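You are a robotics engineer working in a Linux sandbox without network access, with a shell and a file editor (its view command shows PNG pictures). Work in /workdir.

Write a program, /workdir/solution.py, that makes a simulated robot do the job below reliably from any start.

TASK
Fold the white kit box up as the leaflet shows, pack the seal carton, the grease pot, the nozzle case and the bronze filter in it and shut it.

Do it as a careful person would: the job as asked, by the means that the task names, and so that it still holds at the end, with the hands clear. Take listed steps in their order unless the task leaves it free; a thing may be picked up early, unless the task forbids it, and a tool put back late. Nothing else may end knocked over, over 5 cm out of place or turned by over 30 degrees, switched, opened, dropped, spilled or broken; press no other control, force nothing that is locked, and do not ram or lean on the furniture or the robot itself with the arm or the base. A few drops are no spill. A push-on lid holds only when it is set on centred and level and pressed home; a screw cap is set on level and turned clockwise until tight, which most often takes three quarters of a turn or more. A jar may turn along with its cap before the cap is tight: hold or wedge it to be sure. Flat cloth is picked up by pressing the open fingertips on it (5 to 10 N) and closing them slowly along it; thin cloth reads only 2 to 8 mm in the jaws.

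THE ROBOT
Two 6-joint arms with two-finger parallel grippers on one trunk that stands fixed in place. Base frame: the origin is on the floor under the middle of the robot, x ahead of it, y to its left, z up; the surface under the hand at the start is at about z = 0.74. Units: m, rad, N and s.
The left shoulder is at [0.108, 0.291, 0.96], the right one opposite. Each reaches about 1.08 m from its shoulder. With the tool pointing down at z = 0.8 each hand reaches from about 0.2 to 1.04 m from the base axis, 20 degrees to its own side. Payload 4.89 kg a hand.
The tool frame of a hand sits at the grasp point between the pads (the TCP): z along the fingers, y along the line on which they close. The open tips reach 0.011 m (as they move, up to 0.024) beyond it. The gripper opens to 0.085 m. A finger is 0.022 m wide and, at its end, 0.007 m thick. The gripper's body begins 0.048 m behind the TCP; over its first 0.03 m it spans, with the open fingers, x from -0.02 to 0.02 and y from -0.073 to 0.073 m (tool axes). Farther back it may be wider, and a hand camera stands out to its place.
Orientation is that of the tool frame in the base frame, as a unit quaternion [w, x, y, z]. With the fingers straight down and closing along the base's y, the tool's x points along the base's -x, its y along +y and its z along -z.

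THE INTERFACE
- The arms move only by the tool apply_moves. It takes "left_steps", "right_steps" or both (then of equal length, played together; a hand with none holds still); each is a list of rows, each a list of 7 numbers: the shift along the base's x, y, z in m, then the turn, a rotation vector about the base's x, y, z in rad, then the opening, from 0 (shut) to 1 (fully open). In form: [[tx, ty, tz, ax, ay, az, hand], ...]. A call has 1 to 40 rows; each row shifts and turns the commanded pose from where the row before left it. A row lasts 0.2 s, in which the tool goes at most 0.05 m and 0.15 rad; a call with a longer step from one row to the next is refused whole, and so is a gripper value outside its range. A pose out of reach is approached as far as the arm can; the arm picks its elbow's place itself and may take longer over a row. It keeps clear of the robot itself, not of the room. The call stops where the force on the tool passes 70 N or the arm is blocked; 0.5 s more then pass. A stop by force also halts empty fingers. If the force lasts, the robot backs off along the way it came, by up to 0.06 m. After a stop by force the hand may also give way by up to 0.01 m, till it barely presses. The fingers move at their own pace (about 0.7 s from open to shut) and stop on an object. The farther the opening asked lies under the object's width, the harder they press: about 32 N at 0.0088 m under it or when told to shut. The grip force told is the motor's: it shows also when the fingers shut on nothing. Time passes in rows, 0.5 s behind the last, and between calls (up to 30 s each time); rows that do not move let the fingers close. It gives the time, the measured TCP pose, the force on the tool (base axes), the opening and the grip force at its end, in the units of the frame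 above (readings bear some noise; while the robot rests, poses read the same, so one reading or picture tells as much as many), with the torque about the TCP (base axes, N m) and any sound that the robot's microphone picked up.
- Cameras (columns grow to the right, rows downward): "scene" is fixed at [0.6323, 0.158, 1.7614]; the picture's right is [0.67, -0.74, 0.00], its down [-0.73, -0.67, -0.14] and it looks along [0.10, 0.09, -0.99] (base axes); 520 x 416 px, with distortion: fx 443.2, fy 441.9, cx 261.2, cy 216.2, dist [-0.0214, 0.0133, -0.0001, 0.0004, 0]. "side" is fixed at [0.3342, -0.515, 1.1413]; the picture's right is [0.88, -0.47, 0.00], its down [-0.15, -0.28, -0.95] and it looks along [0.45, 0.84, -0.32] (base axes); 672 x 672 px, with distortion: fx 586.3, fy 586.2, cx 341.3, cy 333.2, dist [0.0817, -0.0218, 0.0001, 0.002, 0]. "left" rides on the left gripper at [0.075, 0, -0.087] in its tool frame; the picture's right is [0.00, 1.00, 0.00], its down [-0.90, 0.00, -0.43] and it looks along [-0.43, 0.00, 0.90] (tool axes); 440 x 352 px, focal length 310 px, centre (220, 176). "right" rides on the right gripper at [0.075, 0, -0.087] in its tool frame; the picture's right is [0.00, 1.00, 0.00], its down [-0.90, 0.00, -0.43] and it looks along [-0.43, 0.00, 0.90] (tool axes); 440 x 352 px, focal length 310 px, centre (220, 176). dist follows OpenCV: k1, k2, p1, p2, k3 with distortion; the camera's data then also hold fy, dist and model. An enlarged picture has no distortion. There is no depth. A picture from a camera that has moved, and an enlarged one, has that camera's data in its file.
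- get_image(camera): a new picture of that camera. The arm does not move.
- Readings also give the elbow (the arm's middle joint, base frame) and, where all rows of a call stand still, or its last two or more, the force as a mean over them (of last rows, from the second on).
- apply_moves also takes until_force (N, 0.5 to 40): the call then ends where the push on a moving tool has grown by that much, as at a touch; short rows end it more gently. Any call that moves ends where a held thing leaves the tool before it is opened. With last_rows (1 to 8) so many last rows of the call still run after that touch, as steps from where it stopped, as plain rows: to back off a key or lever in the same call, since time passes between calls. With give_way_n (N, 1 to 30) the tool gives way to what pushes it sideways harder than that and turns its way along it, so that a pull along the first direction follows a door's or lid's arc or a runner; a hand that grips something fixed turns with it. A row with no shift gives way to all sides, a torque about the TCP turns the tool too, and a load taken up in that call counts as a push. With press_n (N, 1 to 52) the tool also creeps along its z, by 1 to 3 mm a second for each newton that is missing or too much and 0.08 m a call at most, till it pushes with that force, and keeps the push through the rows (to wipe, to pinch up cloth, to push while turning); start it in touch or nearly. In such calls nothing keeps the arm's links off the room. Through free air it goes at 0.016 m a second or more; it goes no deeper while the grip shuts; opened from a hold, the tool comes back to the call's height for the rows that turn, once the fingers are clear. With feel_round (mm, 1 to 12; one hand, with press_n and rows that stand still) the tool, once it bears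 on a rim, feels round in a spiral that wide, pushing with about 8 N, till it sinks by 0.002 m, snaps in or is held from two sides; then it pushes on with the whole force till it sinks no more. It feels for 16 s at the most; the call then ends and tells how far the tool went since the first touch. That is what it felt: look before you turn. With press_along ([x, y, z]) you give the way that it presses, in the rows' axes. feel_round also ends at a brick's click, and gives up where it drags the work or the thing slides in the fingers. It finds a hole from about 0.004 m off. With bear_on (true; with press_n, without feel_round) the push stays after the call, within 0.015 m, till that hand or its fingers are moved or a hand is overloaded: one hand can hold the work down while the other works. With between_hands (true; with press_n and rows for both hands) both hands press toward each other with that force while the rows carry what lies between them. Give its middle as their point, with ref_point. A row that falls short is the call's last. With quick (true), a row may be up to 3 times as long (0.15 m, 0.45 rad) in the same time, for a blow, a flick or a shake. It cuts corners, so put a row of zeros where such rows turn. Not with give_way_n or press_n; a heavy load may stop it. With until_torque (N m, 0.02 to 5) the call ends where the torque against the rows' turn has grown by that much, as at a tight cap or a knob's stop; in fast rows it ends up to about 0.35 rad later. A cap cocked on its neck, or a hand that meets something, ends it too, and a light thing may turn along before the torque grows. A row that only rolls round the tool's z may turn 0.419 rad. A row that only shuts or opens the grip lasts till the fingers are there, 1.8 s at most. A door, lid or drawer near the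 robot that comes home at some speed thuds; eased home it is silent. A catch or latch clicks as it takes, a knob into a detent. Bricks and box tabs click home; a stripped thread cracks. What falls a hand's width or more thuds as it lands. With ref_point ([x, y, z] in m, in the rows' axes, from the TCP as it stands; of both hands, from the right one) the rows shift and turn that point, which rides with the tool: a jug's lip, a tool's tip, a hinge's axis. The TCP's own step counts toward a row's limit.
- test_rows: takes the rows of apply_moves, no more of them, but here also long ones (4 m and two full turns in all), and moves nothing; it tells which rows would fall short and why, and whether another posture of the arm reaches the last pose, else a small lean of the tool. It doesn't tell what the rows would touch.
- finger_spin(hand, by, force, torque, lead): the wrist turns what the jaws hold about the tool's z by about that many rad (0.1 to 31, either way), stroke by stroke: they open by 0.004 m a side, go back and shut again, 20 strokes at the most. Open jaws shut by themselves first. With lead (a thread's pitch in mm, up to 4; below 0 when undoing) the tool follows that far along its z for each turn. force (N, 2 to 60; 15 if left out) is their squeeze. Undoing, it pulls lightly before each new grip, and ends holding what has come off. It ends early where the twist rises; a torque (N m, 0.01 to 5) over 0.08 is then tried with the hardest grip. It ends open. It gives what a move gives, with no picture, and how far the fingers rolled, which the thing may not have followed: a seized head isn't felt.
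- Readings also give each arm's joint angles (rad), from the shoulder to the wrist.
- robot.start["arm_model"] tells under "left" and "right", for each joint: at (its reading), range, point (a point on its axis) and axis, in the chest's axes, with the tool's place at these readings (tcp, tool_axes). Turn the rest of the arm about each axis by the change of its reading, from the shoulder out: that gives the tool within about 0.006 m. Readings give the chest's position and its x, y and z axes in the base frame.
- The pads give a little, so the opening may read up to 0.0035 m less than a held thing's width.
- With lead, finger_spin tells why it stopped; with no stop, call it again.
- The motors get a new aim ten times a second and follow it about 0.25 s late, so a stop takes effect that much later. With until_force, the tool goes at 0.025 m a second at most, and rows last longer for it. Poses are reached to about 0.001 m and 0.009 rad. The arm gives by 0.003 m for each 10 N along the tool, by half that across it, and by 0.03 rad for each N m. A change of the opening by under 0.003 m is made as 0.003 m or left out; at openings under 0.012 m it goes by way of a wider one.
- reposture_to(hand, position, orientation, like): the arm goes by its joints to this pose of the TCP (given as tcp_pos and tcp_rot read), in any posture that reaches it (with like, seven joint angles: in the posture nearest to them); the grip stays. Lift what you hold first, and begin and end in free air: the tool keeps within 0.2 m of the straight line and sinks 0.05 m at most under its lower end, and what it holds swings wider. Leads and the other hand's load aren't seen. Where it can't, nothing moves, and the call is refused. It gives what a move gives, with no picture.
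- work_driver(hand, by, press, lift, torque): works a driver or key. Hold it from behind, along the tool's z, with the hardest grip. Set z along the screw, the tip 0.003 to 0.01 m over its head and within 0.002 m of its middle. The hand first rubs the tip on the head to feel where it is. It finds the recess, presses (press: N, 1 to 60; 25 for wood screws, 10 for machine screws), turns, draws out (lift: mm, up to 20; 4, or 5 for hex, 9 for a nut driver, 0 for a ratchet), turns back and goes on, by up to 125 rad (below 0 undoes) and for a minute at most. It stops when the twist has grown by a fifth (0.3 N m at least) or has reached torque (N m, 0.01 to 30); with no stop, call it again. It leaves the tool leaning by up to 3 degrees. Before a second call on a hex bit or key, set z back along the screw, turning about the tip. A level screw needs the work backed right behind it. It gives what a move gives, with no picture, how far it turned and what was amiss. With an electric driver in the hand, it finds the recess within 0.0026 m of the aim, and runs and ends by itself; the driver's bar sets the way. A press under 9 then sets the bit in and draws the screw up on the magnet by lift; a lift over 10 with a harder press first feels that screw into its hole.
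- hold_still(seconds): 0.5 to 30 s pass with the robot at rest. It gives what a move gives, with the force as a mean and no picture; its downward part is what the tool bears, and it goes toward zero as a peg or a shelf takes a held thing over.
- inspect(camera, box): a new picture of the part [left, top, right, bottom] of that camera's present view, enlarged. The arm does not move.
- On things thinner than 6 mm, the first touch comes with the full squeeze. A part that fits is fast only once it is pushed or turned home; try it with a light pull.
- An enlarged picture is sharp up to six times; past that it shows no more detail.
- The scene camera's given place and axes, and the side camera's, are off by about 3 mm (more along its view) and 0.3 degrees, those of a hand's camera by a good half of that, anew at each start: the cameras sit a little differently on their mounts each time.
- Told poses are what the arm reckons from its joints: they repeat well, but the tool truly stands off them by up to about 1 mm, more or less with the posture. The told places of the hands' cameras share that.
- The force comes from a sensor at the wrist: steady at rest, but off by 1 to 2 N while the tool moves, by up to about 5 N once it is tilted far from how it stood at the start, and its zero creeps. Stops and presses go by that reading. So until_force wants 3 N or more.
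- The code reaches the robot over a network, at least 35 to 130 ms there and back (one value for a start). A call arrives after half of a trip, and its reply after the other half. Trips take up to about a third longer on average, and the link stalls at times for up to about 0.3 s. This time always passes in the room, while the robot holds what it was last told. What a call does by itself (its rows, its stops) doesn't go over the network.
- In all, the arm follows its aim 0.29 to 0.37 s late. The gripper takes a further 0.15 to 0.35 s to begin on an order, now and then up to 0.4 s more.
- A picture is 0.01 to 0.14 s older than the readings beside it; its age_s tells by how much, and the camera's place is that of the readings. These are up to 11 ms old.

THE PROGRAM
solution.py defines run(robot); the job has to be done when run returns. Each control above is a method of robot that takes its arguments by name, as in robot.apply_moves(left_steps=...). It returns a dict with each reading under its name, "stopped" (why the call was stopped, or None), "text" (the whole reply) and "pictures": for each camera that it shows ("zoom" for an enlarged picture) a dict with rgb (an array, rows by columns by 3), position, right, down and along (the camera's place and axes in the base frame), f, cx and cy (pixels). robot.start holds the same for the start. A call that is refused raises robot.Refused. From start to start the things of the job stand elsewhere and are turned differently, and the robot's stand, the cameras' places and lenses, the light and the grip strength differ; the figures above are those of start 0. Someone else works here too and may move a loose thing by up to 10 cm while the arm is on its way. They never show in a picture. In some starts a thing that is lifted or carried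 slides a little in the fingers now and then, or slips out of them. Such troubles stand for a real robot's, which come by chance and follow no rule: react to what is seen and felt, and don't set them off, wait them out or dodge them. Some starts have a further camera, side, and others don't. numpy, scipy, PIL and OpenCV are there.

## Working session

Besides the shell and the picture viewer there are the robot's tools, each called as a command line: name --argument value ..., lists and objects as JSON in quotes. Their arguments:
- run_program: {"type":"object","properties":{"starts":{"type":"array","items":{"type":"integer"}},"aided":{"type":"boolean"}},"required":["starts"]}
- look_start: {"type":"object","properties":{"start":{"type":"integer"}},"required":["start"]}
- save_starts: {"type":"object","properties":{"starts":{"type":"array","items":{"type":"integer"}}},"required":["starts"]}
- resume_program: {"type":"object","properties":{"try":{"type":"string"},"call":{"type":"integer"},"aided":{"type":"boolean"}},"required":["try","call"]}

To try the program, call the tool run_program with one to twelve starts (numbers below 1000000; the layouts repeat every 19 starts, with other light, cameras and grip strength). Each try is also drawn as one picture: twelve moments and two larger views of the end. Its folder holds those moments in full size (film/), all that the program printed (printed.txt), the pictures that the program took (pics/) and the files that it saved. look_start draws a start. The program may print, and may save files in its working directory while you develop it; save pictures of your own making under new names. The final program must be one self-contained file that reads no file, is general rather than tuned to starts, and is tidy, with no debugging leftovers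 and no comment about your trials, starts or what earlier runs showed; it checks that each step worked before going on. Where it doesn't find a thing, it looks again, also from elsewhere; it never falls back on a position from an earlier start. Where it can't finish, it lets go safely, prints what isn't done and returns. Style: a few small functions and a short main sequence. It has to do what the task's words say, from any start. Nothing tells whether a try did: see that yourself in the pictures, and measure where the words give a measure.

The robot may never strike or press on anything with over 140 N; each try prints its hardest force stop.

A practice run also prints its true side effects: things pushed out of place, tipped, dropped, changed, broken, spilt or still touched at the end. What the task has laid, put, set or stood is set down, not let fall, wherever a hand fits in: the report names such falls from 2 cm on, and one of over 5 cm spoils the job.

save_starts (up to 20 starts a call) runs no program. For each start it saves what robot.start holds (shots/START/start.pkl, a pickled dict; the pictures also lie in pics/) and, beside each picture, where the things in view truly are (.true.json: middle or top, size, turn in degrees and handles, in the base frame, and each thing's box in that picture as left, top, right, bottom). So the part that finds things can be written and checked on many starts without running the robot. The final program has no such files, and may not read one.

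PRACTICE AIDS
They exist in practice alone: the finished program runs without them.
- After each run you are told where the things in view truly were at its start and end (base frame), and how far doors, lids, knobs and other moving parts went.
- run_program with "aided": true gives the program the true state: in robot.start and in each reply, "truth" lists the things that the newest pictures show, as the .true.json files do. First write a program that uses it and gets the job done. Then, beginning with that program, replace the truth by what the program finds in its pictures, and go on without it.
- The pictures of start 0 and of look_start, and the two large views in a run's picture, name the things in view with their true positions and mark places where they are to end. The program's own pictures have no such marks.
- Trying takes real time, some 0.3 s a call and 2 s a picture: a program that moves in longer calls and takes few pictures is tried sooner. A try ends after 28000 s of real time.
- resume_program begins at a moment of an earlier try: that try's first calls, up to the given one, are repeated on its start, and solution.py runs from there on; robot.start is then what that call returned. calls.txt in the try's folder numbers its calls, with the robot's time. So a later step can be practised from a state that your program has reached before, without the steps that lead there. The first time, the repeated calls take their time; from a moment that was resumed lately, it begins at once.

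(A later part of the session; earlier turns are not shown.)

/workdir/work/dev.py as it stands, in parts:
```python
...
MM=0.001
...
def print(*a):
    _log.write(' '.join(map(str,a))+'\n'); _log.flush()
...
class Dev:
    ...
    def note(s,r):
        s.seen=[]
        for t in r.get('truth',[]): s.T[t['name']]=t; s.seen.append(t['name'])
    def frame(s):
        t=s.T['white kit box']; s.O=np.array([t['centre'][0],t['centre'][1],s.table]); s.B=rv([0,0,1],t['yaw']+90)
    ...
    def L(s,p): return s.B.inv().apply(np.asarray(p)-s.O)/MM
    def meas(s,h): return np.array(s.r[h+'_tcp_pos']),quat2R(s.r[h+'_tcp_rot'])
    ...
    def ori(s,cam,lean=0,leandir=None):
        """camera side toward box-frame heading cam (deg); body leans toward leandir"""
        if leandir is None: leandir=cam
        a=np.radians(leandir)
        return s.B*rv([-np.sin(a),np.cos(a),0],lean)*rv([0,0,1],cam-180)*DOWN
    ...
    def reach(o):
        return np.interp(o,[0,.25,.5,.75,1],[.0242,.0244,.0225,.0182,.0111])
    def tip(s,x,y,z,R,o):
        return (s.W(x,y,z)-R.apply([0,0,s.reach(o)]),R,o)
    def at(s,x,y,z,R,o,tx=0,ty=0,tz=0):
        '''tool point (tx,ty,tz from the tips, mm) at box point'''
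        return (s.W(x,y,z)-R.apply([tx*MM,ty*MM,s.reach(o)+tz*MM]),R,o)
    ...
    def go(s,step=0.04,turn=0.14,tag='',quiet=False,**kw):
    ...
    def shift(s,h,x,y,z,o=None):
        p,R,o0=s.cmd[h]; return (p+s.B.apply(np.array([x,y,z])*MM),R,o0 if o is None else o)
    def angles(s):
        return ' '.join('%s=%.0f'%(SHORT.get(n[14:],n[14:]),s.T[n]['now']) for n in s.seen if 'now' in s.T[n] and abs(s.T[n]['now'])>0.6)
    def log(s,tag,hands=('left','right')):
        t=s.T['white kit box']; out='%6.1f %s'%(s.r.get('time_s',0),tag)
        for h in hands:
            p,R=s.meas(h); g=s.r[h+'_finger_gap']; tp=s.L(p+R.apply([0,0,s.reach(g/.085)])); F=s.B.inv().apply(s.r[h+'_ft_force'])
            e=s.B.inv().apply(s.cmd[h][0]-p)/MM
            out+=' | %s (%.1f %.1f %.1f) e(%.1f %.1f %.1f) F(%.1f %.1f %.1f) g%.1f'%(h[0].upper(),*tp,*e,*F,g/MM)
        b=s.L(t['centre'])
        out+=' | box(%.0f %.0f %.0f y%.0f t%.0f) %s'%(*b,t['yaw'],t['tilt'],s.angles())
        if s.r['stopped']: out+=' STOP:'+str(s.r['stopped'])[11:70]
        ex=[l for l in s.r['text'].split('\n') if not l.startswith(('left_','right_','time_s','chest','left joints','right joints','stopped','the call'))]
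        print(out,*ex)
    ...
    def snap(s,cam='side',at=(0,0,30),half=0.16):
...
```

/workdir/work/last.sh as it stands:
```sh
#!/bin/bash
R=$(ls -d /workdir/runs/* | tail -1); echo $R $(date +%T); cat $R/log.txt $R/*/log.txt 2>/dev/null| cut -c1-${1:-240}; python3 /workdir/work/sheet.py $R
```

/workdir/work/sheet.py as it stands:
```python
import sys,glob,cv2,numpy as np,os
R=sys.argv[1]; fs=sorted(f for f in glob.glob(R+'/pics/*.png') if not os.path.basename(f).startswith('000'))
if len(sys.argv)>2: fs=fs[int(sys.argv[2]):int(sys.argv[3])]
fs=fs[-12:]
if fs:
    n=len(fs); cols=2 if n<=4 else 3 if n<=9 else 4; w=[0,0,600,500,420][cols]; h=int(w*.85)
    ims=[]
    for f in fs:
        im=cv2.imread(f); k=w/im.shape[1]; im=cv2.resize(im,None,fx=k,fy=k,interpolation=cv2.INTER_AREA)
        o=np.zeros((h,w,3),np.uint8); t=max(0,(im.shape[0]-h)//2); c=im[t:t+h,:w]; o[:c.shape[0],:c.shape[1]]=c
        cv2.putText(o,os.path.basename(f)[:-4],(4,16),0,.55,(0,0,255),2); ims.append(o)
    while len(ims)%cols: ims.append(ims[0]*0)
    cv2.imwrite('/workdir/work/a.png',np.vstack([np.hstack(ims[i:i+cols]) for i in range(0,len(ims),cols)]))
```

run_program --starts '[0]' --aided true

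```text
start 0: the program ran to its end; ended at 91 s after 35 calls; force stops 0; side effects: kit box is still touched; picture: runs/010_start0/film.png
truly, at the start (base frame, m): white kit box middle [0.767, 0.197, 0.741], turned -105.0 degrees; seal carton middle [0.62, 0.364, 0.749], turned 58.0 degrees; white kit box inside top [0.769, 0.197, 0.743], turned -105.0 degrees; grease pot middle [0.652, 0.436, 0.75], turned 3.0 degrees; nozzle case middle [0.678, 0.017, 0.749], turned -26.0 degrees; bronze filter middle [0.843, 0.004, 0.751], turned 7.0 degrees; blue flush bottle middle [0.603, -0.074, 0.782], turned 22.0 degrees; green primer bottle middle [0.603, -0.132, 0.777], turned 22.0 degrees; yellow oil bottle middle [0.603, -0.19, 0.779], turned 22.0 degrees; purple threadlocker bottle middle [0.603, -0.248, 0.775], turned 22.0 degrees; white kit box left front ear middle [0.706, 0.326, 0.741], turned to -0.0 degrees (shut 90.0, open 0.0); white kit box right front ear middle [0.649, 0.118, 0.741], turned to -0.0 degrees (shut 90.0, open 0.0); red sealant bottle middle [0.603, -0.306, 0.775], turned 22.0 degrees; black caddy middle [0.785, -0.19, 0.753], turned 0.0 degrees; white kit box inner wall middle [0.632, 0.234, 0.741], turned to 0.0 degrees (shut 90.0, open 0.0); white kit box right side middle [0.739, 0.093, 0.741], turned to 0.0 degrees (shut 90.0, open 0.0)
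truly, at the end (base frame, m): white kit box middle [0.769, 0.195, 0.741], turned -105.0 degrees; seal carton middle [0.62, 0.364, 0.749], turned 58.0 degrees; white kit box inside top [0.77, 0.195, 0.743], turned -105.0 degrees; grease pot middle [0.652, 0.436, 0.75], turned 3.0 degrees; nozzle case middle [0.678, 0.017, 0.749], turned -26.0 degrees; bronze filter middle [0.843, 0.004, 0.751], turned 7.0 degrees; white kit box right side middle [0.744, 0.105, 0.762], turned to 71.9 degrees (shut 90.0, open 0.0); white kit box left side middle [0.797, 0.3, 0.742], turned to 0.2 degrees (shut 90.0, open 0.0); white kit box right back ear middle [0.831, 0.082, 0.762], turned to -0.9 degrees (shut 90.0, open 0.0); white kit box right front ear middle [0.655, 0.129, 0.762], turned to -1.0 degrees (shut 90.0, open 0.0); white kit box left back ear middle [0.884, 0.276, 0.742], turned to 0.2 degrees (shut 90.0, open 0.0); white kit box left front ear middle [0.707, 0.324, 0.742], turned to 0.1 degrees (shut 90.0, open 0.0); white kit box back wall middle [0.856, 0.172, 0.741], turned to 0.1 degrees (shut 90.0, open 0.0); white kit box front wall middle [0.681, 0.219, 0.742], turned to 0.1 degrees (shut 90.0, open 0.0); white kit box wall top middle [0.657, 0.226, 0.742], turned to -0.0 degrees (shut 90.0, open 0.0); white kit box inner wall middle [0.634, 0.232, 0.742], turned to -0.0 degrees (shut 90.0, open 0.0)
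truly, parts that move: white kit box left front ear turns from 90 (shut) to 0 (open) degrees: -0 at the start, -0 to 0.1 on the way, 0.1 at the end; white kit box right front ear turns from 90 (shut) to 0 (open) degrees: -0 at the start, -4.9 to -0 on the way, -1 at the end; white kit box inner wall turns from 90 (shut) to 0 (open) degrees: 0 at the start, 0 to 0 on the way, -0 at the end; white kit box right side turns from 90 (shut) to 0 (open) degrees: 0 at the start, 0 to 137.1 on the way, 71.9 at the end; white kit box left side turns from 90 (shut) to 0 (open) degrees: 0 at the start, 0 to 0.2 on the way, 0.2 at the end; white kit box left back ear turns from 90 (shut) to 0 (open) degrees: 0 at the start, 0 to 0.2 on the way, 0.2 at the end; white kit box front wall turns from 90 (shut) to 0 (open) degrees: -0 at the start, -0 to 0.1 on the way, 0.1 at the end; white kit box back wall turns from 90 (shut) to 0 (open) degrees: -0 at the start, -0 to 0.1 on the way, 0.1 at the end
```

```bash
/workdir/work/last.sh
```

```text
/workdir/runs/010_start0 06:58:30
side0 table [-1.000e-01 -1.352e+02 -4.000e-01]
  cmd -124.6 -0.4 at -129.6 -0.5 F -14.5 6.1 g 0.0 RS -0.0 [0.767, 0.197, 0.741]
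  cmd -124.4 3.4 at -129.5 0.0 F -14.8 -0.1 g 0.0 RS 0.7 [0.767, 0.197, 0.741]
  cmd -123.9 7.2 at -129.0 3.6 F -14.5 -1.2 g 0.0 RS 5.6 [0.768, 0.197, 0.741]
  cmd -123.1 10.9 at -128.8 6.9 F -13.8 -1.1 g 0.0 RS 10.1 [0.768, 0.197, 0.741]
  cmd -122.0 14.6 at -127.9 10.4 F -14.1 -1.6 g 0.0 RS 14.9 [0.768, 0.197, 0.741]
  cmd -120.5 18.1 at -126.8 14.8 F -15.2 0.1 g 0.0 RS 20.7 [0.768, 0.197, 0.741]
  cmd -118.7 21.5 at -124.4 19.9 F -16.7 3.0 g 0.0 RS 28.5 [0.768, 0.197, 0.741]
  cmd -114.4 27.8 at -118.8 28.2 F -14.0 5.9 g 0.0 RS 41.8 [0.768, 0.197, 0.741]
  cmd -109.0 33.2 at -112.2 34.8 F -10.0 7.7 g 0.0 RS 54.1 [0.768, 0.197, 0.741]
       snap 16 side RS=54
  cmd -140.0 35.0 at -139.9 33.8 F 0.2 0.3 g 0.0 RS 24.1 [0.768, 0.197, 0.741]
  cmd -140.0 5.0 at -140.3 4.1 F -0.2 0.0 g 0.0 RS 24.1 [0.768, 0.197, 0.741]
  cmd -110.0 20.0 at -112.4 21.1 F -7.9 4.2 g 0.0 RS 54.6 [0.768, 0.197, 0.741]
  cmd -101.0 26.0 at -102.7 26.1 F -5.2 3.6 g 0.0 RS 69.8 [0.768, 0.197, 0.741]
  cmd -94.0 28.0 at -96.0 27.9 F -4.2 2.6 g 0.0 RS 79.2 [0.768, 0.197, 0.741]
  cmd -88.0 30.0 at -89.4 28.8 F -3.5 0.1 g 0.0 RS 88.2 [0.768, 0.197, 0.741]
  cmd -130.0 20.0 at -130.6 19.3 F 0.0 0.3 g 0.0 RS 43.4 [0.768, 0.197, 0.741]
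  50.9 wait | box(1 -1 1 y-105 t0) RS=43
  cmd -82.0 30.0 at -83.6 28.9 F -5.2 1.1 g 0.0 RS 99.6 [0.768, 0.196, 0.741]
  cmd -125.0 25.0 at -125.1 24.5 F 0.4 0.5 g 0.0 RS 49.6 [0.768, 0.196, 0.741]
  cmd -76.0 28.0 at -77.6 26.2 F -5.1 0.1 g 0.0 RS 113.4 [0.768, 0.196, 0.741]
  cmd -125.0 25.0 at -125.4 23.6 F -0.2 0.1 g 0.0 RS 57.3 [0.768, 0.196, 0.741]
  cmd -70.0 24.0 at -71.7 22.6 F -5.7 0.5 g 0.0 RS 128.4 [0.768, 0.196, 0.741]
  cmd -125.0 25.0 at -125.0 23.9 F 0.1 0.6 g 0.0 RS 65.3 [0.768, 0.196, 0.741]
  cmd -66.0 20.0 at -69.2 19.5 F -10.2 3.1 g 0.0 RS 137.1 [0.768, 0.196, 0.741]
  cmd -125.0 25.0 at -125.3 24.4 F 0.2 -0.2 g 0.0 RS 71.9 [0.769, 0.196, 0.741]
       snap 32 side RS=72 RBE=-1 RFE=-1
  80.4 wait | box(2 -0 1 y-105 t0) RS=72 RBE=-1 RFE=-1
  90.9 wait | box(2 -1 1 y-105 t0) RS=72 RBE=-1 RFE=-1
```

```bash
cd /workdir; cat > work/prim.py <<'E'
def unit(deg): return np.array([np.cos(np.radians(deg)),np.sin(np.radians(deg))])
def hold(d,h,x,y,cam,lean=15,o=0.6,force=40,leandir=None):
    R=d.ori(cam,lean,leandir)
    d.go(**{h:[d.tip(x,y,110,R,o),d.tip(x,y,12,R,o)]},quiet=True)
    d.go(**{h:d.shift(h,0,0,-20)},until_force=4,step=0.005,quiet=True)
    d.go(**{h:[d.shift(h,0,0,0)]*5},press_n=force,bear_on=True,quiet=True)
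def up(d,h,z=110):
    p,R,o=d.cmd[h]; d.go(**{h:d.shift(h,0,0,max(0,z-d.L(p+R.apply([0,0,d.reach(o)]))[2]))},quiet=True)
class Flap:
    """hinge point (x,y), outward heading, length; worker pushes with the finger's narrow side"""
    def __init__(s,d,h,hinge,out,L):
        s.d,s.h,s.H,s.out,s.L=d,h,np.array(hinge,float),out,L; s.R=d.ori(out,0)
    def P(s,r,z):
        q=s.H+unit(s.out)*r; return s.d.at(q[0],q[1],z,s.R,0,-11,0)
    def st(s):
        d=s.d;p,R=d.meas(s.h); q=d.L(p+R.apply([-11*MM,0,d.reach(0)])); F=d.B.inv().apply(d.r[s.h+'_ft_force'])-s.F0
        return (q[:2]-s.H)@unit(s.out),q[2],F[:2]@unit(s.out),F[2]
    def rep(s,path,step=0.01,tag='',**kw):
        d=s.d; d.go(**{s.h:[s.P(*p) for p in path]},quiet=True,step=step,**kw)
        print('  %s cmd %.1f %.1f at %.1f %.1f F %.1f %.1f'%(tag,*path[-1],*s.st()),d.angles(),d.T['white kit box']['centre'],d.r['stopped'] or '')
    def peel(s,bite=5,to=50):
        d=s.d;h=s.h
        d.go(**{h:[s.P(s.L+6,110),s.P(s.L+6,6)]},quiet=True)
        s.F0=d.B.inv().apply(d.r[h+'_ft_force'])
        d.go(**{h:d.shift(h,0,0,-15)},until_force=4,step=0.005,quiet=True)
        z0=s.st()[1]
        s.rep([(s.L,z0),(s.L-bite,z0)],0.003,'bite')
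        s.rep([(s.L*np.cos(a)-bite,z0+s.L*np.sin(a)) for a in np.radians(np.arange(4,to+1,4))],0.004,'arc')
    def pol(s,a,r):
        a=np.radians(a); return (r*np.cos(a)+1.5*np.sin(a),1.5+r*np.sin(a)-1.5*np.cos(a))
E
cat > work/e1.py <<'E'
def run(robot):
    d=Dev(robot)
    hold(d,'left',180,45,90)
    f=Flap(d,'right',(190,-81.8),-90,35.5)
    f.peel()
    d.snap('side',(180,-80,20),0.1)
    f.rep([(38,24),(38,8)])
    f.rep([(25,10)]+[f.pol(a,24) for a in (60,75,90)])
    for amax in (120,140,155,165,172):
        f.rep([f.pol(a,25) for a in range(100,amax,10)]+[f.pol(amax,25)],tag=str(amax))
        f.rep([f.pol(a,25) for a in range(amax-10,60,-10)]+[(30,20)],tag='  rest')
    f.rep([f.pol(a,25) for a in range(100,175,10)]+[(-25,4),(-25,0)],tag='flat',step=0.004)
    d.snap('side',(180,-80,20),0.1)
    f.rep([f.pol(a,25) for a in range(170,60,-10)]+[(30,20)],tag='  rest')
    f.rep([f.pol(a,25) for a in range(100,175,10)]+[(-25,4),(-25,0)],tag='flat',step=0.004)
    robot.hold_still(seconds=15)
    f.rep([f.pol(a,25) for a in range(170,60,-10)]+[(30,20)],tag='  rest')
    d.snap('side',(180,-80,20),0.1)
    for n in d.seen:
        if 'now' in d.T[n]: print(d.T[n])
E
cat work/dev.py work/prim.py work/e1.py > solution.py
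```

```text
(no output)
```

run_program --starts '[6]' --aided true

```text
start 6: the program ran to its end; ended at 83 s after 27 calls; force stops 0; side effects: kit box lid is still touched; picture: runs/011_start6/film.png
truly, at the start (base frame, m): white kit box middle [0.507, 0.195, 0.741], turned -90.0 degrees; seal carton middle [0.558, 0.423, 0.749], turned 97.0 degrees; white kit box inside top [0.509, 0.195, 0.743], turned -90.0 degrees; grease pot middle [0.456, 0.372, 0.75], turned 35.0 degrees; nozzle case middle [0.618, 0.023, 0.749], turned -130.0 degrees; bronze filter middle [0.458, 0.002, 0.751], turned -62.0 degrees; blue flush bottle middle [0.453, -0.074, 0.782], turned 22.0 degrees; green primer bottle middle [0.453, -0.132, 0.777], turned 22.0 degrees; white kit box left side middle [0.506, 0.303, 0.741], turned to 0.0 degrees (shut 90.0, open 0.0); white kit box left front ear middle [0.414, 0.302, 0.741], turned to -0.0 degrees (shut 90.0, open 0.0); white kit box right back ear middle [0.598, 0.088, 0.741], turned to 0.0 degrees (shut 90.0, open 0.0); white kit box right side middle [0.508, 0.087, 0.741], turned to 0.0 degrees (shut 90.0, open 0.0); yellow oil bottle middle [0.453, -0.19, 0.779], turned 22.0 degrees; white kit box left back ear middle [0.597, 0.304, 0.741], turned to 0.0 degrees (shut 90.0, open 0.0); black caddy middle [0.635, -0.19, 0.753], turned 0.0 degrees; white kit box right lid wing middle [0.687, 0.099, 0.741], turned to 0.0 degrees (shut 90.0, open 0.0)
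truly, at the end (base frame, m): white kit box middle [0.508, 0.194, 0.742], turned -90.0 degrees; seal carton middle [0.558, 0.423, 0.749], turned 97.0 degrees; white kit box inside top [0.51, 0.194, 0.743], turned -90.0 degrees; grease pot middle [0.456, 0.372, 0.75], turned 35.0 degrees; nozzle case middle [0.618, 0.023, 0.749], turned -130.0 degrees; bronze filter middle [0.458, 0.002, 0.751], turned -62.0 degrees; white kit box right lid wing middle [0.688, 0.097, 0.742], turned to 0.9 degrees (shut 90.0, open 0.0); white kit box lid middle [0.685, 0.195, 0.741], turned to 0.2 degrees (shut 90.0, open 0.0); white kit box left lid wing middle [0.687, 0.293, 0.742], turned to 0.7 degrees (shut 90.0, open 0.0); white kit box lid flap middle [0.766, 0.196, 0.741], turned to 0.2 degrees (shut 90.0, open 0.0); white kit box back wall middle [0.599, 0.195, 0.741], turned to -0.2 degrees (shut 90.0, open 0.0); white kit box right back ear middle [0.599, 0.087, 0.742], turned to -0.0 degrees (shut 90.0, open 0.0); white kit box left back ear middle [0.598, 0.303, 0.742], turned to 0.0 degrees (shut 90.0, open 0.0); white kit box left side middle [0.508, 0.302, 0.741], turned to 0.0 degrees (shut 90.0, open 0.0); white kit box right side middle [0.509, 0.086, 0.742], turned to -0.0 degrees (shut 90.0, open 0.0); white kit box front wall middle [0.417, 0.193, 0.742], turned to -0.0 degrees (shut 90.0, open 0.0)
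truly, parts that move: white kit box left side turns from 90 (shut) to 0 (open) degrees: 0 at the start, 0 to 0 on the way, 0 at the end; white kit box left front ear turns from 90 (shut) to 0 (open) degrees: -0 at the start, -0 to -0 on the way, -0 at the end; white kit box right back ear turns from 90 (shut) to 0 (open) degrees: 0 at the start, 0 to 0 on the way, -0 at the end; white kit box right side turns from 90 (shut) to 0 (open) degrees: 0 at the start, 0 to 0 on the way, -0 at the end; white kit box left back ear turns from 90 (shut) to 0 (open) degrees: 0 at the start, 0 to 0 on the way, 0 at the end; white kit box right lid wing turns from 90 (shut) to 0 (open) degrees: 0 at the start, 0 to 0.9 on the way, 0.9 at the end; white kit box lid turns from 90 (shut) to 0 (open) degrees: -0 at the start, -0 to 0.2 on the way, 0.2 at the end; white kit box left lid wing turns from 90 (shut) to 0 (open) degrees: 0 at the start, 0 to 0.7 on the way, 0.7 at the end
```

```bash
/workdir/work/last.sh
```

```text
/workdir/runs/011_start6 07:01:36
  bite cmd 30.5 -0.1 at 33.3 -0.6 F 7.2 2.6  [0.508, 0.195, 0.742] 
  arc cmd 18.8 26.3 at 19.1 26.1 F -0.4 -0.2 right lid wing=1 [0.508, 0.195, 0.742] 
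       snap 8 side right lid wing=1
   cmd 38.0 8.0 at 38.3 8.0 F -0.2 0.0 right lid wing=1 [0.508, 0.195, 0.742] 
   cmd 1.5 25.5 at 2.3 25.2 F -0.0 0.3 right lid wing=1 [0.508, 0.195, 0.742] 
  120 cmd -11.2 23.9 at -11.4 23.6 F 0.1 0.2 right lid wing=1 left lid wing=1 [0.508, 0.195, 0.742] 
    rest cmd 30.0 20.0 at 30.2 19.8 F -0.8 0.5 right lid wing=1 left lid wing=1 [0.508, 0.195, 0.742] 
  140 cmd -18.2 18.7 at -18.2 18.7 F 0.0 0.4 right lid wing=1 left lid wing=1 [0.508, 0.195, 0.742] 
    rest cmd 30.0 20.0 at 29.7 19.6 F -0.7 -0.1 right lid wing=1 left lid wing=1 [0.508, 0.195, 0.742] 
  155 cmd -22.0 13.4 at -21.9 13.3 F 0.1 0.6 right lid wing=1 left lid wing=1 [0.508, 0.195, 0.742] 
    rest cmd 30.0 20.0 at 29.9 19.3 F -0.1 0.3 right lid wing=1 left lid wing=1 [0.508, 0.195, 0.742] 
  165 cmd -23.8 9.4 at -23.4 9.2 F -0.2 0.4 right lid wing=1 left lid wing=1 [0.508, 0.195, 0.742] 
    rest cmd 30.0 20.0 at 29.9 19.6 F -0.3 0.1 right lid wing=1 left lid wing=1 [0.508, 0.195, 0.742] 
  172 cmd -24.5 6.5 at -24.8 6.0 F -0.2 0.5 right lid wing=1 left lid wing=1 [0.508, 0.194, 0.742] 
    rest cmd 30.0 20.0 at 29.7 19.9 F -0.4 0.6 right lid wing=1 left lid wing=1 [0.508, 0.194, 0.742] 
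  flat cmd -25.0 0.0 at -25.2 2.5 F 1.9 4.4 right lid wing=1 left lid wing=1 [0.508, 0.194, 0.742] 
       snap 22 side right lid wing=1 left lid wing=1
    rest cmd 30.0 20.0 at 29.5 19.9 F -0.5 0.1 right lid wing=1 left lid wing=1 [0.508, 0.194, 0.742] 
  flat cmd -25.0 0.0 at -25.8 2.3 F 1.1 4.6 right lid wing=1 left lid wing=1 [0.508, 0.194, 0.742] 
    rest cmd 30.0 20.0 at 29.7 19.6 F -0.5 0.4 right lid wing=1 left lid wing=1 [0.508, 0.194, 0.742] 
       snap 26 side right lid wing=1 left lid wing=1
{'name': 'white kit box right lid wing', 'centre': [0.688, 0.097, 0.742], 'handles': [[0.698, 0.086, 0.742]], 'moves': 'turns', 'axis': [-1.0, -0.01, 0.0], 'pivot': [0.685, 0.113, 0.741], 'now': 0.9, 'shut_open': [90.0, 0.0]}
{'name': 'white kit box lid', 'centre': [0.685, 0.195, 0.741], 'moves': 'turns', 'axis': [0.01, -1.0, 0.0], 'pivot': [0.62, 0.195, 0.741], 'now': 0.2, 'shut_open': [90.0, 0.0]}
{'name': 'white kit box left lid wing', 'centre': [0.687, 0.293, 0.742], 'handles': [[0.696, 0.304, 0.742]], 'moves': 'turns', 'axis': [1.0, 0.01, 0.0], 'pivot': [0.684, 0.277, 0.741], 'now': 0.7, 'shut_open': [90.0, 0.0]}
{'name': 'white kit box lid flap', 'centre': [0.766, 0.196, 0.741], 'handles': [[0.775, 0.196, 0.742]], 'moves': 'turns', 'axis': [0.01, -1.0, 0.0], 'pivot': [0.748, 0.196, 0.741], 'now': 0.2, 'shut_open': [90.0, 0.0]}
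{'name': 'white kit box back wall', 'centre': [0.599, 0.195, 0.741], 'moves': 'turns', 'axis': [0.01, -1.0, 0.0], 'pivot': [0.577, 0.195, 0.742], 'now': -0.2, 'shut_open': [90.0, 0.0]}
{'name': 'white kit box right back ear', 'centre': [0.599, 0.087, 0.742], 'handles': [[0.617, 0.091, 0.742]], 'moves': 'turns', 'axis': [0.01, -1.0, 0.0], 'pivot': [0.575, 0.086, 0.742], 'now': -0.0, 'shut_open': [90.0, 0.0]}
{'name': 'white kit box left back ear', 'centre': [0.598, 0.303, 0.742], 'handles': [[0.616, 0.294, 0.742]], 'moves': 'turns', 'axis': [0.01, -1.0, 0.0], 'pivot': [0.573, 0.303, 0.742], 'now': 0.0, 'shut_open': [90.0, 0.0]}
{'name': 'white kit box left side', 'centre': [0.508, 0.302, 0.742], 'moves': 'turns', 'axis': [1.0, 0.01, 0.0], 'pivot': [0.508, 0.281, 0.742], 'now': 0.0, 'shut_open': [90.0, 0.0]}
{'name': 'white kit box right side', 'centre': [0.509, 0.086, 0.742], 'moves': 'turns', 'axis': [-1.0, -0.01, 0.0], 'pivot': [0.509, 0.108, 0.742], 'now': -0.0, 'shut_open': [90.0, 0.0]}
{'name': 'white kit box front wall', 'centre': [0.417, 0.193, 0.742], 'moves': 'turns', 'axis': [-0.01, 1.0, 0.0], 'pivot': [0.439, 0.194, 0.742], 'now': -0.0, 'shut_open': [90.0, 0.0]}
```

View /workdir/work/a.png

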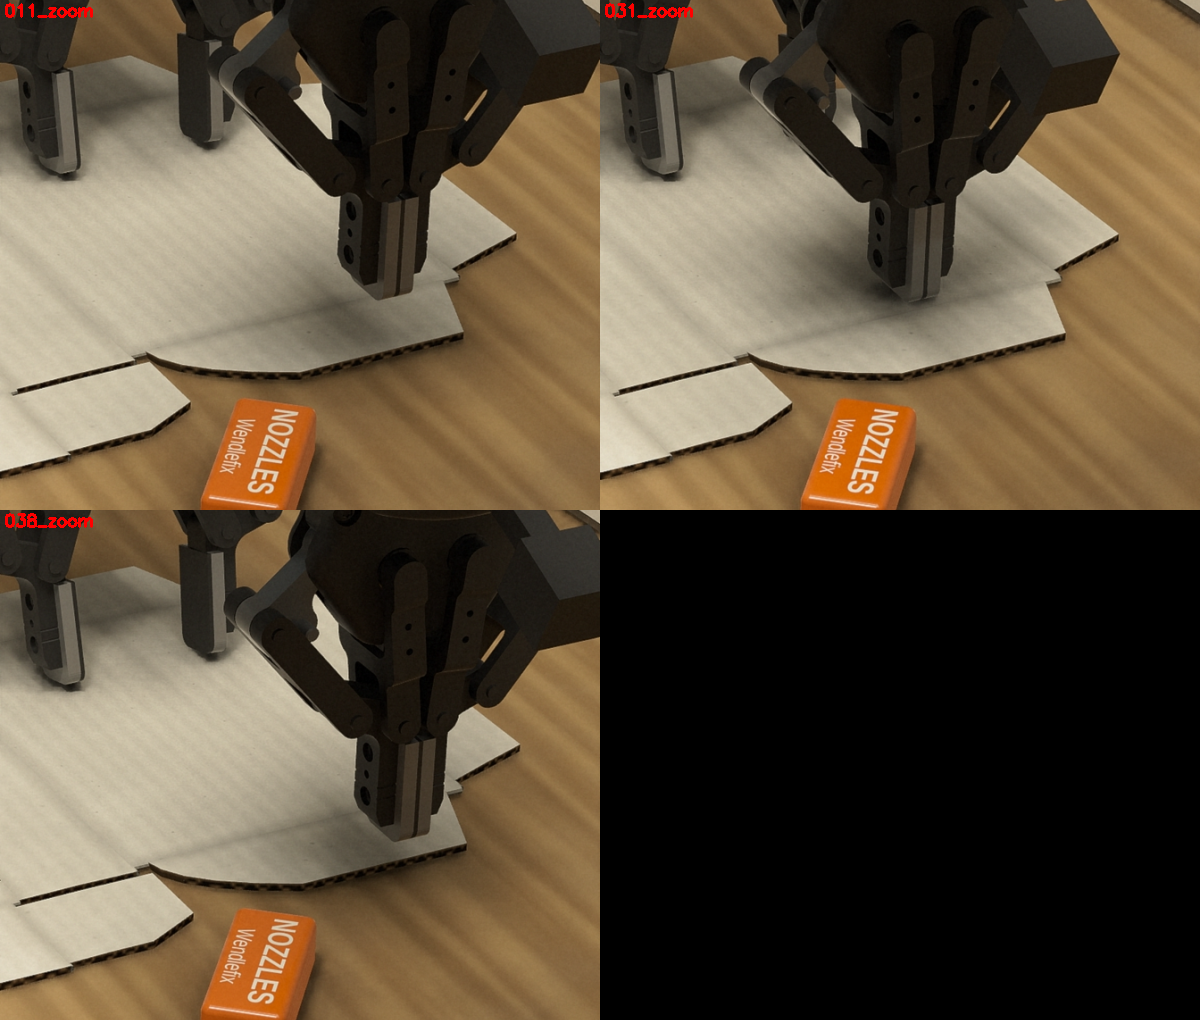

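```bash
cd /workdir; python3 - <<'E'
s=open('work/prim.py').read()
a=s.index("        s.rep([(s.L,z0),(s.L-bite,z0)]"); b=s.index("    def pol")
s=s[:a]+"""        r=s.L-3; z0-=0.3
        for i in range(4):
            s.rep([(r,z0)],0.003,'bite')
            F=s.st()[2]
            if F>bite-2: break
            r-=min(5,(bite-F)/2.6)
        L=s.st()[0]; b=L-r
        for lo,hi in ((4,to),) if not slow else [(a,a) for a in range(5,to+1,5)]:
            s.rep([(L*np.cos(a)-b,z0+L*np.sin(a)) for a in np.radians(np.arange(lo,hi+1,4))],0.004,'arc')
        assert s.st()[2]>2.5,'slipped'
"""+s[b:]
s=s.replace("def peel(s,bite=5,to=50)","def peel(s,bite=16,to=50,slow=False)")
open('work/prim.py','w').write(s)
E
sed -i '/for n in d.seen/,$d' work/e1.py
cat work/dev.py work/prim.py work/e1.py > solution.py
```

```text
(no output)
```

run_program --starts '[6]' --aided true

```text
start 6: the program crashed; ended at 20 s after 8 calls; force stops 0; side effects: kit box lid is still touched; picture: runs/012_start6/film.png
truly, at the start (base frame, m): white kit box middle [0.507, 0.195, 0.741], turned -90.0 degrees; seal carton middle [0.558, 0.423, 0.749], turned 97.0 degrees; white kit box inside top [0.509, 0.195, 0.743], turned -90.0 degrees; grease pot middle [0.456, 0.372, 0.75], turned 35.0 degrees; nozzle case middle [0.618, 0.023, 0.749], turned -130.0 degrees; bronze filter middle [0.458, 0.002, 0.751], turned -62.0 degrees; blue flush bottle middle [0.453, -0.074, 0.782], turned 22.0 degrees; green primer bottle middle [0.453, -0.132, 0.777], turned 22.0 degrees; white kit box left side middle [0.506, 0.303, 0.741], turned to 0.0 degrees (shut 90.0, open 0.0); white kit box left front ear middle [0.414, 0.302, 0.741], turned to -0.0 degrees (shut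 90.0, open 0.0); white kit box right back ear middle [0.598, 0.088, 0.741], turned to 0.0 degrees (shut 90.0, open 0.0); white kit box right side middle [0.508, 0.087, 0.741], turned to 0.0 degrees (shut 90.0, open 0.0); yellow oil bottle middle [0.453, -0.19, 0.779], turned 22.0 degrees; white kit box left back ear middle [0.597, 0.304, 0.741], turned to 0.0 degrees (shut 90.0, open 0.0); black caddy middle [0.635, -0.19, 0.753], turned 0.0 degrees; white kit box right lid wing middle [0.687, 0.099, 0.741], turned to 0.0 degrees (shut 90.0, open 0.0)
truly, at the end (base frame, m): white kit box middle [0.508, 0.195, 0.742], turned -89.0 degrees; seal carton middle [0.558, 0.423, 0.749], turned 97.0 degrees; white kit box inside top [0.51, 0.195, 0.743], turned -89.0 degrees; grease pot middle [0.456, 0.372, 0.75], turned 35.0 degrees; nozzle case middle [0.618, 0.023, 0.749], turned -130.0 degrees; bronze filter middle [0.458, 0.002, 0.751], turned -62.0 degrees; white kit box right lid wing middle [0.688, 0.099, 0.744], turned to 8.0 degrees (shut 90.0, open 0.0); white kit box lid middle [0.684, 0.196, 0.741], turned to 0.2 degrees (shut 90.0, open 0.0); white kit box left lid wing middle [0.686, 0.295, 0.742], turned to 0.7 degrees (shut 90.0, open 0.0); white kit box lid flap middle [0.765, 0.197, 0.741], turned to 0.2 degrees (shut 90.0, open 0.0); white kit box back wall middle [0.599, 0.196, 0.741], turned to -0.2 degrees (shut 90.0, open 0.0); white kit box right back ear middle [0.599, 0.088, 0.742], turned to -0.0 degrees (shut 90.0, open 0.0); white kit box left back ear middle [0.597, 0.303, 0.742], turned to 0.0 degrees (shut 90.0, open 0.0); white kit box left side middle [0.507, 0.303, 0.742], turned to 0.0 degrees (shut 90.0, open 0.0); white kit box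 right side middle [0.509, 0.086, 0.742], turned to -0.0 degrees (shut 90.0, open 0.0); white kit box front wall middle [0.417, 0.194, 0.742], turned to -0.0 degrees (shut 90.0, open 0.0)
truly, parts that move: white kit box left side turns from 90 (shut) to 0 (open) degrees: 0 at the start, 0 to 0 on the way, 0 at the end; white kit box left front ear turns from 90 (shut) to 0 (open) degrees: -0 at the start, -0 to -0 on the way, -0 at the end; white kit box right back ear turns from 90 (shut) to 0 (open) degrees: 0 at the start, 0 to 0 on the way, -0 at the end; white kit box right side turns from 90 (shut) to 0 (open) degrees: 0 at the start, 0 to 0 on the way, -0 at the end; white kit box left back ear turns from 90 (shut) to 0 (open) degrees: 0 at the start, 0 to 0 on the way, 0 at the end; white kit box right lid wing turns from 90 (shut) to 0 (open) degrees: 0 at the start, 0 to 8 on the way, 8 at the end; white kit box lid turns from 90 (shut) to 0 (open) degrees: -0 at the start, -0 to 0.2 on the way, 0.2 at the end; white kit box left lid wing turns from 90 (shut) to 0 (open) degrees: 0 at the start, 0 to 0.7 on the way, 0.7 at the end
Traceback (most recent call last):
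  File "solution.py", line 135, in run
    f.peel()
    ~~~~~~^^
  File "solution.py", line 128, in peel
    assert s.st()[2]>2.5,'slipped'
           ^^^^^^^^^^^^^
AssertionError: slipped
```

```bash
/workdir/work/last.sh
```

```text
/workdir/runs/012_start6 07:02:22
  bite cmd 32.5 -0.8 at 33.6 -0.5 F 4.3 2.2 left lid wing=1 [0.508, 0.195, 0.742] 
  bite cmd 28.0 -0.8 at 33.5 -0.6 F 14.3 3.5 left lid wing=1 [0.508, 0.195, 0.742] 
  arc cmd 16.9 24.1 at 16.2 23.5 F -0.0 0.2 right lid wing=8 left lid wing=1 [0.508, 0.195, 0.742] 
```

```bash
cd /workdir; python3 - <<'E'
s=open('work/prim.py').read()
s=s.replace("def __init__(s,d,h,hinge,out,L):","def __init__(s,d,h,hinge,out,L,face='back',cam=180):")
s=s.replace("s.R=d.ori(out,0)","""s.R=d.ori(out,0); s.t=(-11,0)
        if face=='back':
            s.R=d.ori(cam,0); s.t=(0,-6.5*np.sign(d.B.inv().apply(s.R.apply([0,1,0]))[:2]@unit(out)))""")
s=s.replace("s.R,0,-11,0)","s.R,0,*s.t)").replace("R.apply([-11*MM,0,d.reach(0)])","R.apply([s.t[0]*MM,s.t[1]*MM,d.reach(0)])")
open('work/prim.py','w').write(s)
s=open('work/e1.py').read()
s=s.replace("f.peel()","f.peel(20,slow=True)")
open('work/e1.py','w').write(s)
E
cat >> work/dev.py <<'E'
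def run(robot):
    try: main(robot)
    except Exception:
        import traceback; print(traceback.format_exc()[-500:])
E
sed -i 's/^def run(robot)/def main(robot)/' work/e1.py
cat work/dev.py work/prim.py work/e1.py > solution.py
```

```text
(no output)
```

run_program --starts '[6]' --aided true

```text
start 6: the program ran to its end; ended at 92 s after 39 calls; force stops 0; side effects: kit box lid is still touched; picture: runs/013_start6/film.png
truly, at the start (base frame, m): white kit box middle [0.507, 0.195, 0.741], turned -90.0 degrees; seal carton middle [0.558, 0.423, 0.749], turned 97.0 degrees; white kit box inside top [0.509, 0.195, 0.743], turned -90.0 degrees; grease pot middle [0.456, 0.372, 0.75], turned 35.0 degrees; nozzle case middle [0.618, 0.023, 0.749], turned -130.0 degrees; bronze filter middle [0.458, 0.002, 0.751], turned -62.0 degrees; blue flush bottle middle [0.453, -0.074, 0.782], turned 22.0 degrees; green primer bottle middle [0.453, -0.132, 0.777], turned 22.0 degrees; white kit box left side middle [0.506, 0.303, 0.741], turned to 0.0 degrees (shut 90.0, open 0.0); white kit box left front ear middle [0.414, 0.302, 0.741], turned to -0.0 degrees (shut 90.0, open 0.0); white kit box right back ear middle [0.598, 0.088, 0.741], turned to 0.0 degrees (shut 90.0, open 0.0); white kit box right side middle [0.508, 0.087, 0.741], turned to 0.0 degrees (shut 90.0, open 0.0); yellow oil bottle middle [0.453, -0.19, 0.779], turned 22.0 degrees; white kit box left back ear middle [0.597, 0.304, 0.741], turned to 0.0 degrees (shut 90.0, open 0.0); black caddy middle [0.635, -0.19, 0.753], turned 0.0 degrees; white kit box right lid wing middle [0.687, 0.099, 0.741], turned to 0.0 degrees (shut 90.0, open 0.0)
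truly, at the end (base frame, m): white kit box middle [0.509, 0.194, 0.742], turned -89.0 degrees; seal carton middle [0.558, 0.423, 0.749], turned 97.0 degrees; white kit box inside top [0.51, 0.194, 0.743], turned -89.0 degrees; grease pot middle [0.456, 0.372, 0.75], turned 35.0 degrees; nozzle case middle [0.618, 0.023, 0.749], turned -130.0 degrees; bronze filter middle [0.458, 0.002, 0.751], turned -62.0 degrees; white kit box right lid wing middle [0.689, 0.118, 0.757], turned to 103.5 degrees (shut 90.0, open 0.0); white kit box lid middle [0.685, 0.196, 0.741], turned to 0.2 degrees (shut 90.0, open 0.0); white kit box left lid wing middle [0.687, 0.294, 0.742], turned to 0.7 degrees (shut 90.0, open 0.0); white kit box lid flap middle [0.766, 0.197, 0.741], turned to 0.3 degrees (shut 90.0, open 0.0); white kit box back wall middle [0.599, 0.195, 0.741], turned to -0.2 degrees (shut 90.0, open 0.0); white kit box right back ear middle [0.6, 0.087, 0.742], turned to -0.0 degrees (shut 90.0, open 0.0); white kit box left back ear middle [0.598, 0.303, 0.742], turned to 0.0 degrees (shut 90.0, open 0.0); white kit box right side middle [0.51, 0.086, 0.742], turned to -0.0 degrees (shut 90.0, open 0.0); white kit box left side middle [0.507, 0.302, 0.741], turned to 0.0 degrees (shut 90.0, open 0.0); white kit box front wall middle [0.418, 0.193, 0.742], turned to -0.0 degrees (shut 90.0, open 0.0)
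truly, parts that move: white kit box left side turns from 90 (shut) to 0 (open) degrees: 0 at the start, 0 to 0 on the way, 0 at the end; white kit box left front ear turns from 90 (shut) to 0 (open) degrees: -0 at the start, -0 to -0 on the way, -0 at the end; white kit box right back ear turns from 90 (shut) to 0 (open) degrees: 0 at the start, 0 to 0 on the way, -0 at the end; white kit box right side turns from 90 (shut) to 0 (open) degrees: 0 at the start, 0 to 0 on the way, -0 at the end; white kit box left back ear turns from 90 (shut) to 0 (open) degrees: 0 at the start, 0 to 0 on the way, 0 at the end; white kit box right lid wing turns from 90 (shut) to 0 (open) degrees: 0 at the start, 0 to 172 on the way, 103.5 at the end; white kit box lid turns from 90 (shut) to 0 (open) degrees: -0 at the start, -0 to 0.2 on the way, 0.2 at the end; white kit box left lid wing turns from 90 (shut) to 0 (open) degrees: 0 at the start, 0 to 0.7 on the way, 0.7 at the end
```

```bash
/workdir/work/last.sh
```

```text
/workdir/runs/013_start6 07:04:09
  bite cmd 32.5 -0.8 at 33.0 -0.5 F 2.1 0.8  [0.508, 0.195, 0.742] 
  bite cmd 27.5 -0.8 at 31.7 -0.6 F 11.9 2.2  [0.508, 0.195, 0.742] 
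  bite cmd 24.4 -0.8 at 31.1 -0.6 F 18.0 2.5  [0.508, 0.195, 0.742] 
  bite cmd 23.6 -0.8 at 31.0 -0.6 F 19.1 2.7  [0.508, 0.195, 0.742] 
  arc cmd 23.5 1.9 at 30.5 0.1 F 19.2 0.0 right lid wing=1 [0.508, 0.195, 0.742] 
  arc cmd 23.1 4.6 at 30.4 3.0 F 18.9 -0.4 right lid wing=6 [0.508, 0.195, 0.742] 
  arc cmd 22.6 7.2 at 29.9 6.0 F 18.9 0.1 right lid wing=11 [0.508, 0.195, 0.742] 
  arc cmd 21.7 9.8 at 28.8 8.8 F 20.4 0.8 right lid wing=16 [0.508, 0.195, 0.742] 
  arc cmd 20.7 12.3 at 28.1 11.4 F 18.8 2.1 right lid wing=21 [0.508, 0.195, 0.742] 
  arc cmd 19.5 14.7 at 26.2 15.5 F 19.1 5.3 right lid wing=28 [0.508, 0.195, 0.742] 
  arc cmd 18.0 17.0 at 24.3 18.9 F 17.5 6.5 right lid wing=35 [0.508, 0.195, 0.742] 
  arc cmd 16.4 19.1 at 21.8 21.8 F 16.6 8.6 right lid wing=41 [0.508, 0.195, 0.742] 
  arc cmd 14.5 21.1 at 19.6 24.3 F 14.9 8.6 right lid wing=47 [0.508, 0.195, 0.742] 
  arc cmd 12.5 22.9 at 16.7 26.7 F 13.5 10.6 right lid wing=53 [0.508, 0.195, 0.742] 
       snap 20 side right lid wing=53
   cmd 38.0 8.0 at 38.4 8.4 F -0.1 0.0 right lid wing=24 [0.508, 0.195, 0.742] 
   cmd 1.5 25.5 at 2.3 29.8 F 4.0 9.2 right lid wing=90 [0.508, 0.194, 0.742] 
  120 cmd -11.2 23.9 at -12.5 27.3 F 0.7 6.1 right lid wing=114 [0.508, 0.194, 0.742] 
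    rest cmd 30.0 20.0 at 29.5 20.2 F -0.3 -0.5 right lid wing=51 left lid wing=1 [0.508, 0.194, 0.742] 
  140 cmd -18.2 18.7 at -19.9 21.7 F -1.1 6.0 right lid wing=132 left lid wing=1 [0.508, 0.194, 0.742] 
    rest cmd 30.0 20.0 at 29.9 19.9 F -0.4 -0.2 right lid wing=55 left lid wing=1 [0.508, 0.194, 0.742] 
  155 cmd -22.0 13.4 at -21.9 15.5 F 2.5 2.9 right lid wing=144 left lid wing=1 [0.508, 0.194, 0.742] 
    rest cmd 30.0 20.0 at 29.9 20.3 F -0.3 -0.5 right lid wing=74 left lid wing=1 [0.508, 0.194, 0.742] 
  165 cmd -23.8 9.4 at -24.2 11.8 F 0.9 3.8 right lid wing=155 left lid wing=1 [0.508, 0.194, 0.742] 
    rest cmd 30.0 20.0 at 29.7 20.2 F -0.1 -0.4 right lid wing=81 left lid wing=1 [0.508, 0.194, 0.742] 
  172 cmd -24.5 6.5 at -25.7 8.3 F 0.1 3.9 right lid wing=164 left lid wing=1 [0.508, 0.194, 0.742] 
    rest cmd 30.0 20.0 at 29.6 19.8 F -0.5 0.6 right lid wing=87 left lid wing=1 [0.508, 0.194, 0.742] 
  flat cmd -25.0 0.0 at -26.8 5.2 F -0.8 9.7 right lid wing=172 left lid wing=1 [0.508, 0.194, 0.742] 
       snap 34 side right lid wing=172 left lid wing=1
    rest cmd 30.0 20.0 at 29.4 20.6 F -0.4 -0.3 right lid wing=94 left lid wing=1 [0.508, 0.194, 0.742] 
  flat cmd -25.0 0.0 at -26.5 5.0 F 0.1 10.4 right lid wing=172 left lid wing=1 [0.509, 0.194, 0.742] 
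    rest cmd 30.0 20.0 at 29.3 20.7 F -0.4 -0.1 right lid wing=104 left lid wing=1 [0.509, 0.194, 0.742] 
       snap 38 side right lid wing=104 left lid wing=1
```

```bash
cd /workdir; cat >> work/prim.py <<'E'
    def face(s,face,cam=180):
        d=s.d; s.R=d.ori(s.out,0); s.t=(-11,0)
        if face=='back':
            s.R=d.ori(cam,0); s.t=(0,-6.5*np.sign(d.B.inv().apply(s.R.apply([0,1,0]))[:2]@unit(s.out)))
def wait(d,t,tag='wait'):
    d.r=d.robot.hold_still(seconds=t); d.note(d.r); d.log(tag,[])
def away(d,h,sg):
    up(d,h,130); d.go(**{h:d.tip(0,sg*200,150,d.ori(180),0)},quiet=True)
def side(d,sg,secs):
    h,k=('left','right') if sg>0 else ('right','left')
    d.go(**{h:d.tip(0,sg*170,130,d.ori(180),0),k:d.tip(0,-sg*55,130,d.ori(-sg*90,15),.6)},quiet=True)
    hold(d,k,0,-sg*55,-sg*90)
    f=Flap(d,h,(0,sg*86.5),sg*90,43.8); f.peel(18,to=52)
    f.rep([(52,34)]); f.face('side'); f.rep([(54,34),(54,12)],0.04)
    f.rep([(28,14)]+[f.pol(a,33) for a in (60,75,90,105,120,135)],tag='over')
    wait(d,secs)
    f.rep([f.pol(a,33) for a in (120,100,80,60)]+[(30,30)],tag='rest')
def ear(d,sg,e,gap=8.5,secs=1):
    h='left' if sg>0 else 'right'; R=d.ori(180); g=52
    def P(a,b,z=24,g=g): return d.tip(e*(66+a),sg*(86.5-b+g/2),z,R,g/85)
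    d.go(**{h:[P(32,-32,75),P(32,-32)]},quiet=True)
    d.go(**{h:[P(32,10),P(20,20),P(0,23),P(-25,20)]},step=0.012,tag='ear')
    d.go(**{h:[P(-25,1.5+gap/2,g=gap)]*5},tag='pinch')
    wait(d,secs)
    d.go(**{h:[P(-25,18,g=40)]*3+[P(-15,20,75,g=40)]},step=0.015,tag='rest')
E
cat > work/e1.py <<'E'
def main(robot):
    d=Dev(robot)
    side(d,-1,10); up(d,'right',75)
    ear(d,-1,-1); ear(d,-1,1); d.snap('side',(0,-40,20),0.14)
    up(d,'right'); up(d,'left'); d.frame()
    side(d,1,30); up(d,'left',75)
    ear(d,1,-1); ear(d,1,1); 
    away(d,'left',1); away(d,'right',-1)
    d.snap('side',(0,0,20),0.14); d.snap('scene',(0,0,20),0.16); d.log('end')
E
cat work/dev.py work/prim.py work/e1.py > solution.py
```

```text
(no output)
```

run_program --starts '[6]' --aided true

```text
start 6: the program ran to its end; ended at 156 s after 60 calls; force stops 0; side effects: none; picture: runs/014_start6/film.png
truly, at the start (base frame, m): white kit box middle [0.507, 0.195, 0.741], turned -90.0 degrees; seal carton middle [0.558, 0.423, 0.749], turned 97.0 degrees; white kit box inside top [0.509, 0.195, 0.743], turned -90.0 degrees; grease pot middle [0.456, 0.372, 0.75], turned 35.0 degrees; nozzle case middle [0.618, 0.023, 0.749], turned -130.0 degrees; bronze filter middle [0.458, 0.002, 0.751], turned -62.0 degrees; blue flush bottle middle [0.453, -0.074, 0.782], turned 22.0 degrees; green primer bottle middle [0.453, -0.132, 0.777], turned 22.0 degrees; white kit box left side middle [0.506, 0.303, 0.741], turned to 0.0 degrees (shut 90.0, open 0.0); white kit box left front ear middle [0.414, 0.302, 0.741], turned to -0.0 degrees (shut 90.0, open 0.0); white kit box right back ear middle [0.598, 0.088, 0.741], turned to 0.0 degrees (shut 90.0, open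 0.0); white kit box right side middle [0.508, 0.087, 0.741], turned to 0.0 degrees (shut 90.0, open 0.0); yellow oil bottle middle [0.453, -0.19, 0.779], turned 22.0 degrees; white kit box left back ear middle [0.597, 0.304, 0.741], turned to 0.0 degrees (shut 90.0, open 0.0); black caddy middle [0.635, -0.19, 0.753], turned 0.0 degrees; white kit box right lid wing middle [0.687, 0.099, 0.741], turned to 0.0 degrees (shut 90.0, open 0.0)
truly, at the end (base frame, m): white kit box middle [0.503, 0.2, 0.741], turned -96.0 degrees; seal carton middle [0.558, 0.423, 0.749], turned 97.0 degrees; white kit box inside top [0.505, 0.2, 0.743], turned -96.0 degrees; grease pot middle [0.456, 0.372, 0.75], turned 35.0 degrees; nozzle case middle [0.618, 0.023, 0.749], turned -130.0 degrees; bronze filter middle [0.458, 0.002, 0.751], turned -62.0 degrees; blue flush bottle middle [0.453, -0.074, 0.782], turned 22.0 degrees; white kit box left side middle [0.513, 0.289, 0.763], turned to 81.1 degrees (shut 90.0, open 0.0); white kit box right side middle [0.494, 0.11, 0.763], turned to 79.3 degrees (shut 90.0, open 0.0); green primer bottle middle [0.453, -0.132, 0.777], turned 22.0 degrees; white kit box left front ear middle [0.42, 0.297, 0.763], turned to 3.0 degrees (shut 90.0, open 0.0); white kit box left back ear middle [0.602, 0.28, 0.763], turned to 0.9 degrees (shut 90.0, open 0.0); white kit box right front ear middle [0.402, 0.123, 0.763], turned to 7.5 degrees (shut 90.0, open 0.0); white kit box right back ear middle [0.584, 0.101, 0.763], turned to 0.8 degrees (shut 90.0, open 0.0); yellow oil bottle middle [0.453, -0.19, 0.779], turned 22.0 degrees; white kit box left lid wing middle [0.691, 0.279, 0.742], turned to 0.7 degrees (shut 90.0, open 0.0)
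truly, parts that move: white kit box left side turns from 90 (shut) to 0 (open) degrees: 0 at the start, 0 to 136.1 on the way, 81.1 at the end; white kit box left front ear turns from 90 (shut) to 0 (open) degrees: -0 at the start, -3.6 to 3.3 on the way, 3 at the end; white kit box right back ear turns from 90 (shut) to 0 (open) degrees: 0 at the start, -0.2 to 0.9 on the way, 0.8 at the end; white kit box right side turns from 90 (shut) to 0 (open) degrees: 0 at the start, 0 to 134.1 on the way, 79.3 at the end; white kit box left back ear turns from 90 (shut) to 0 (open) degrees: 0 at the start, -3.6 to 1.5 on the way, 0.9 at the end; white kit box right lid wing turns from 90 (shut) to 0 (open) degrees: 0 at the start, 0 to 0 on the way, 0 at the end; white kit box front wall turns from 90 (shut) to 0 (open) degrees: -0 at the start, -0.2 to 1.2 on the way, 0.9 at the end; white kit box back wall turns from 90 (shut) to 0 (open) degrees: -0 at the start, -0 to 0.6 on the way, 0.2 at the end
```

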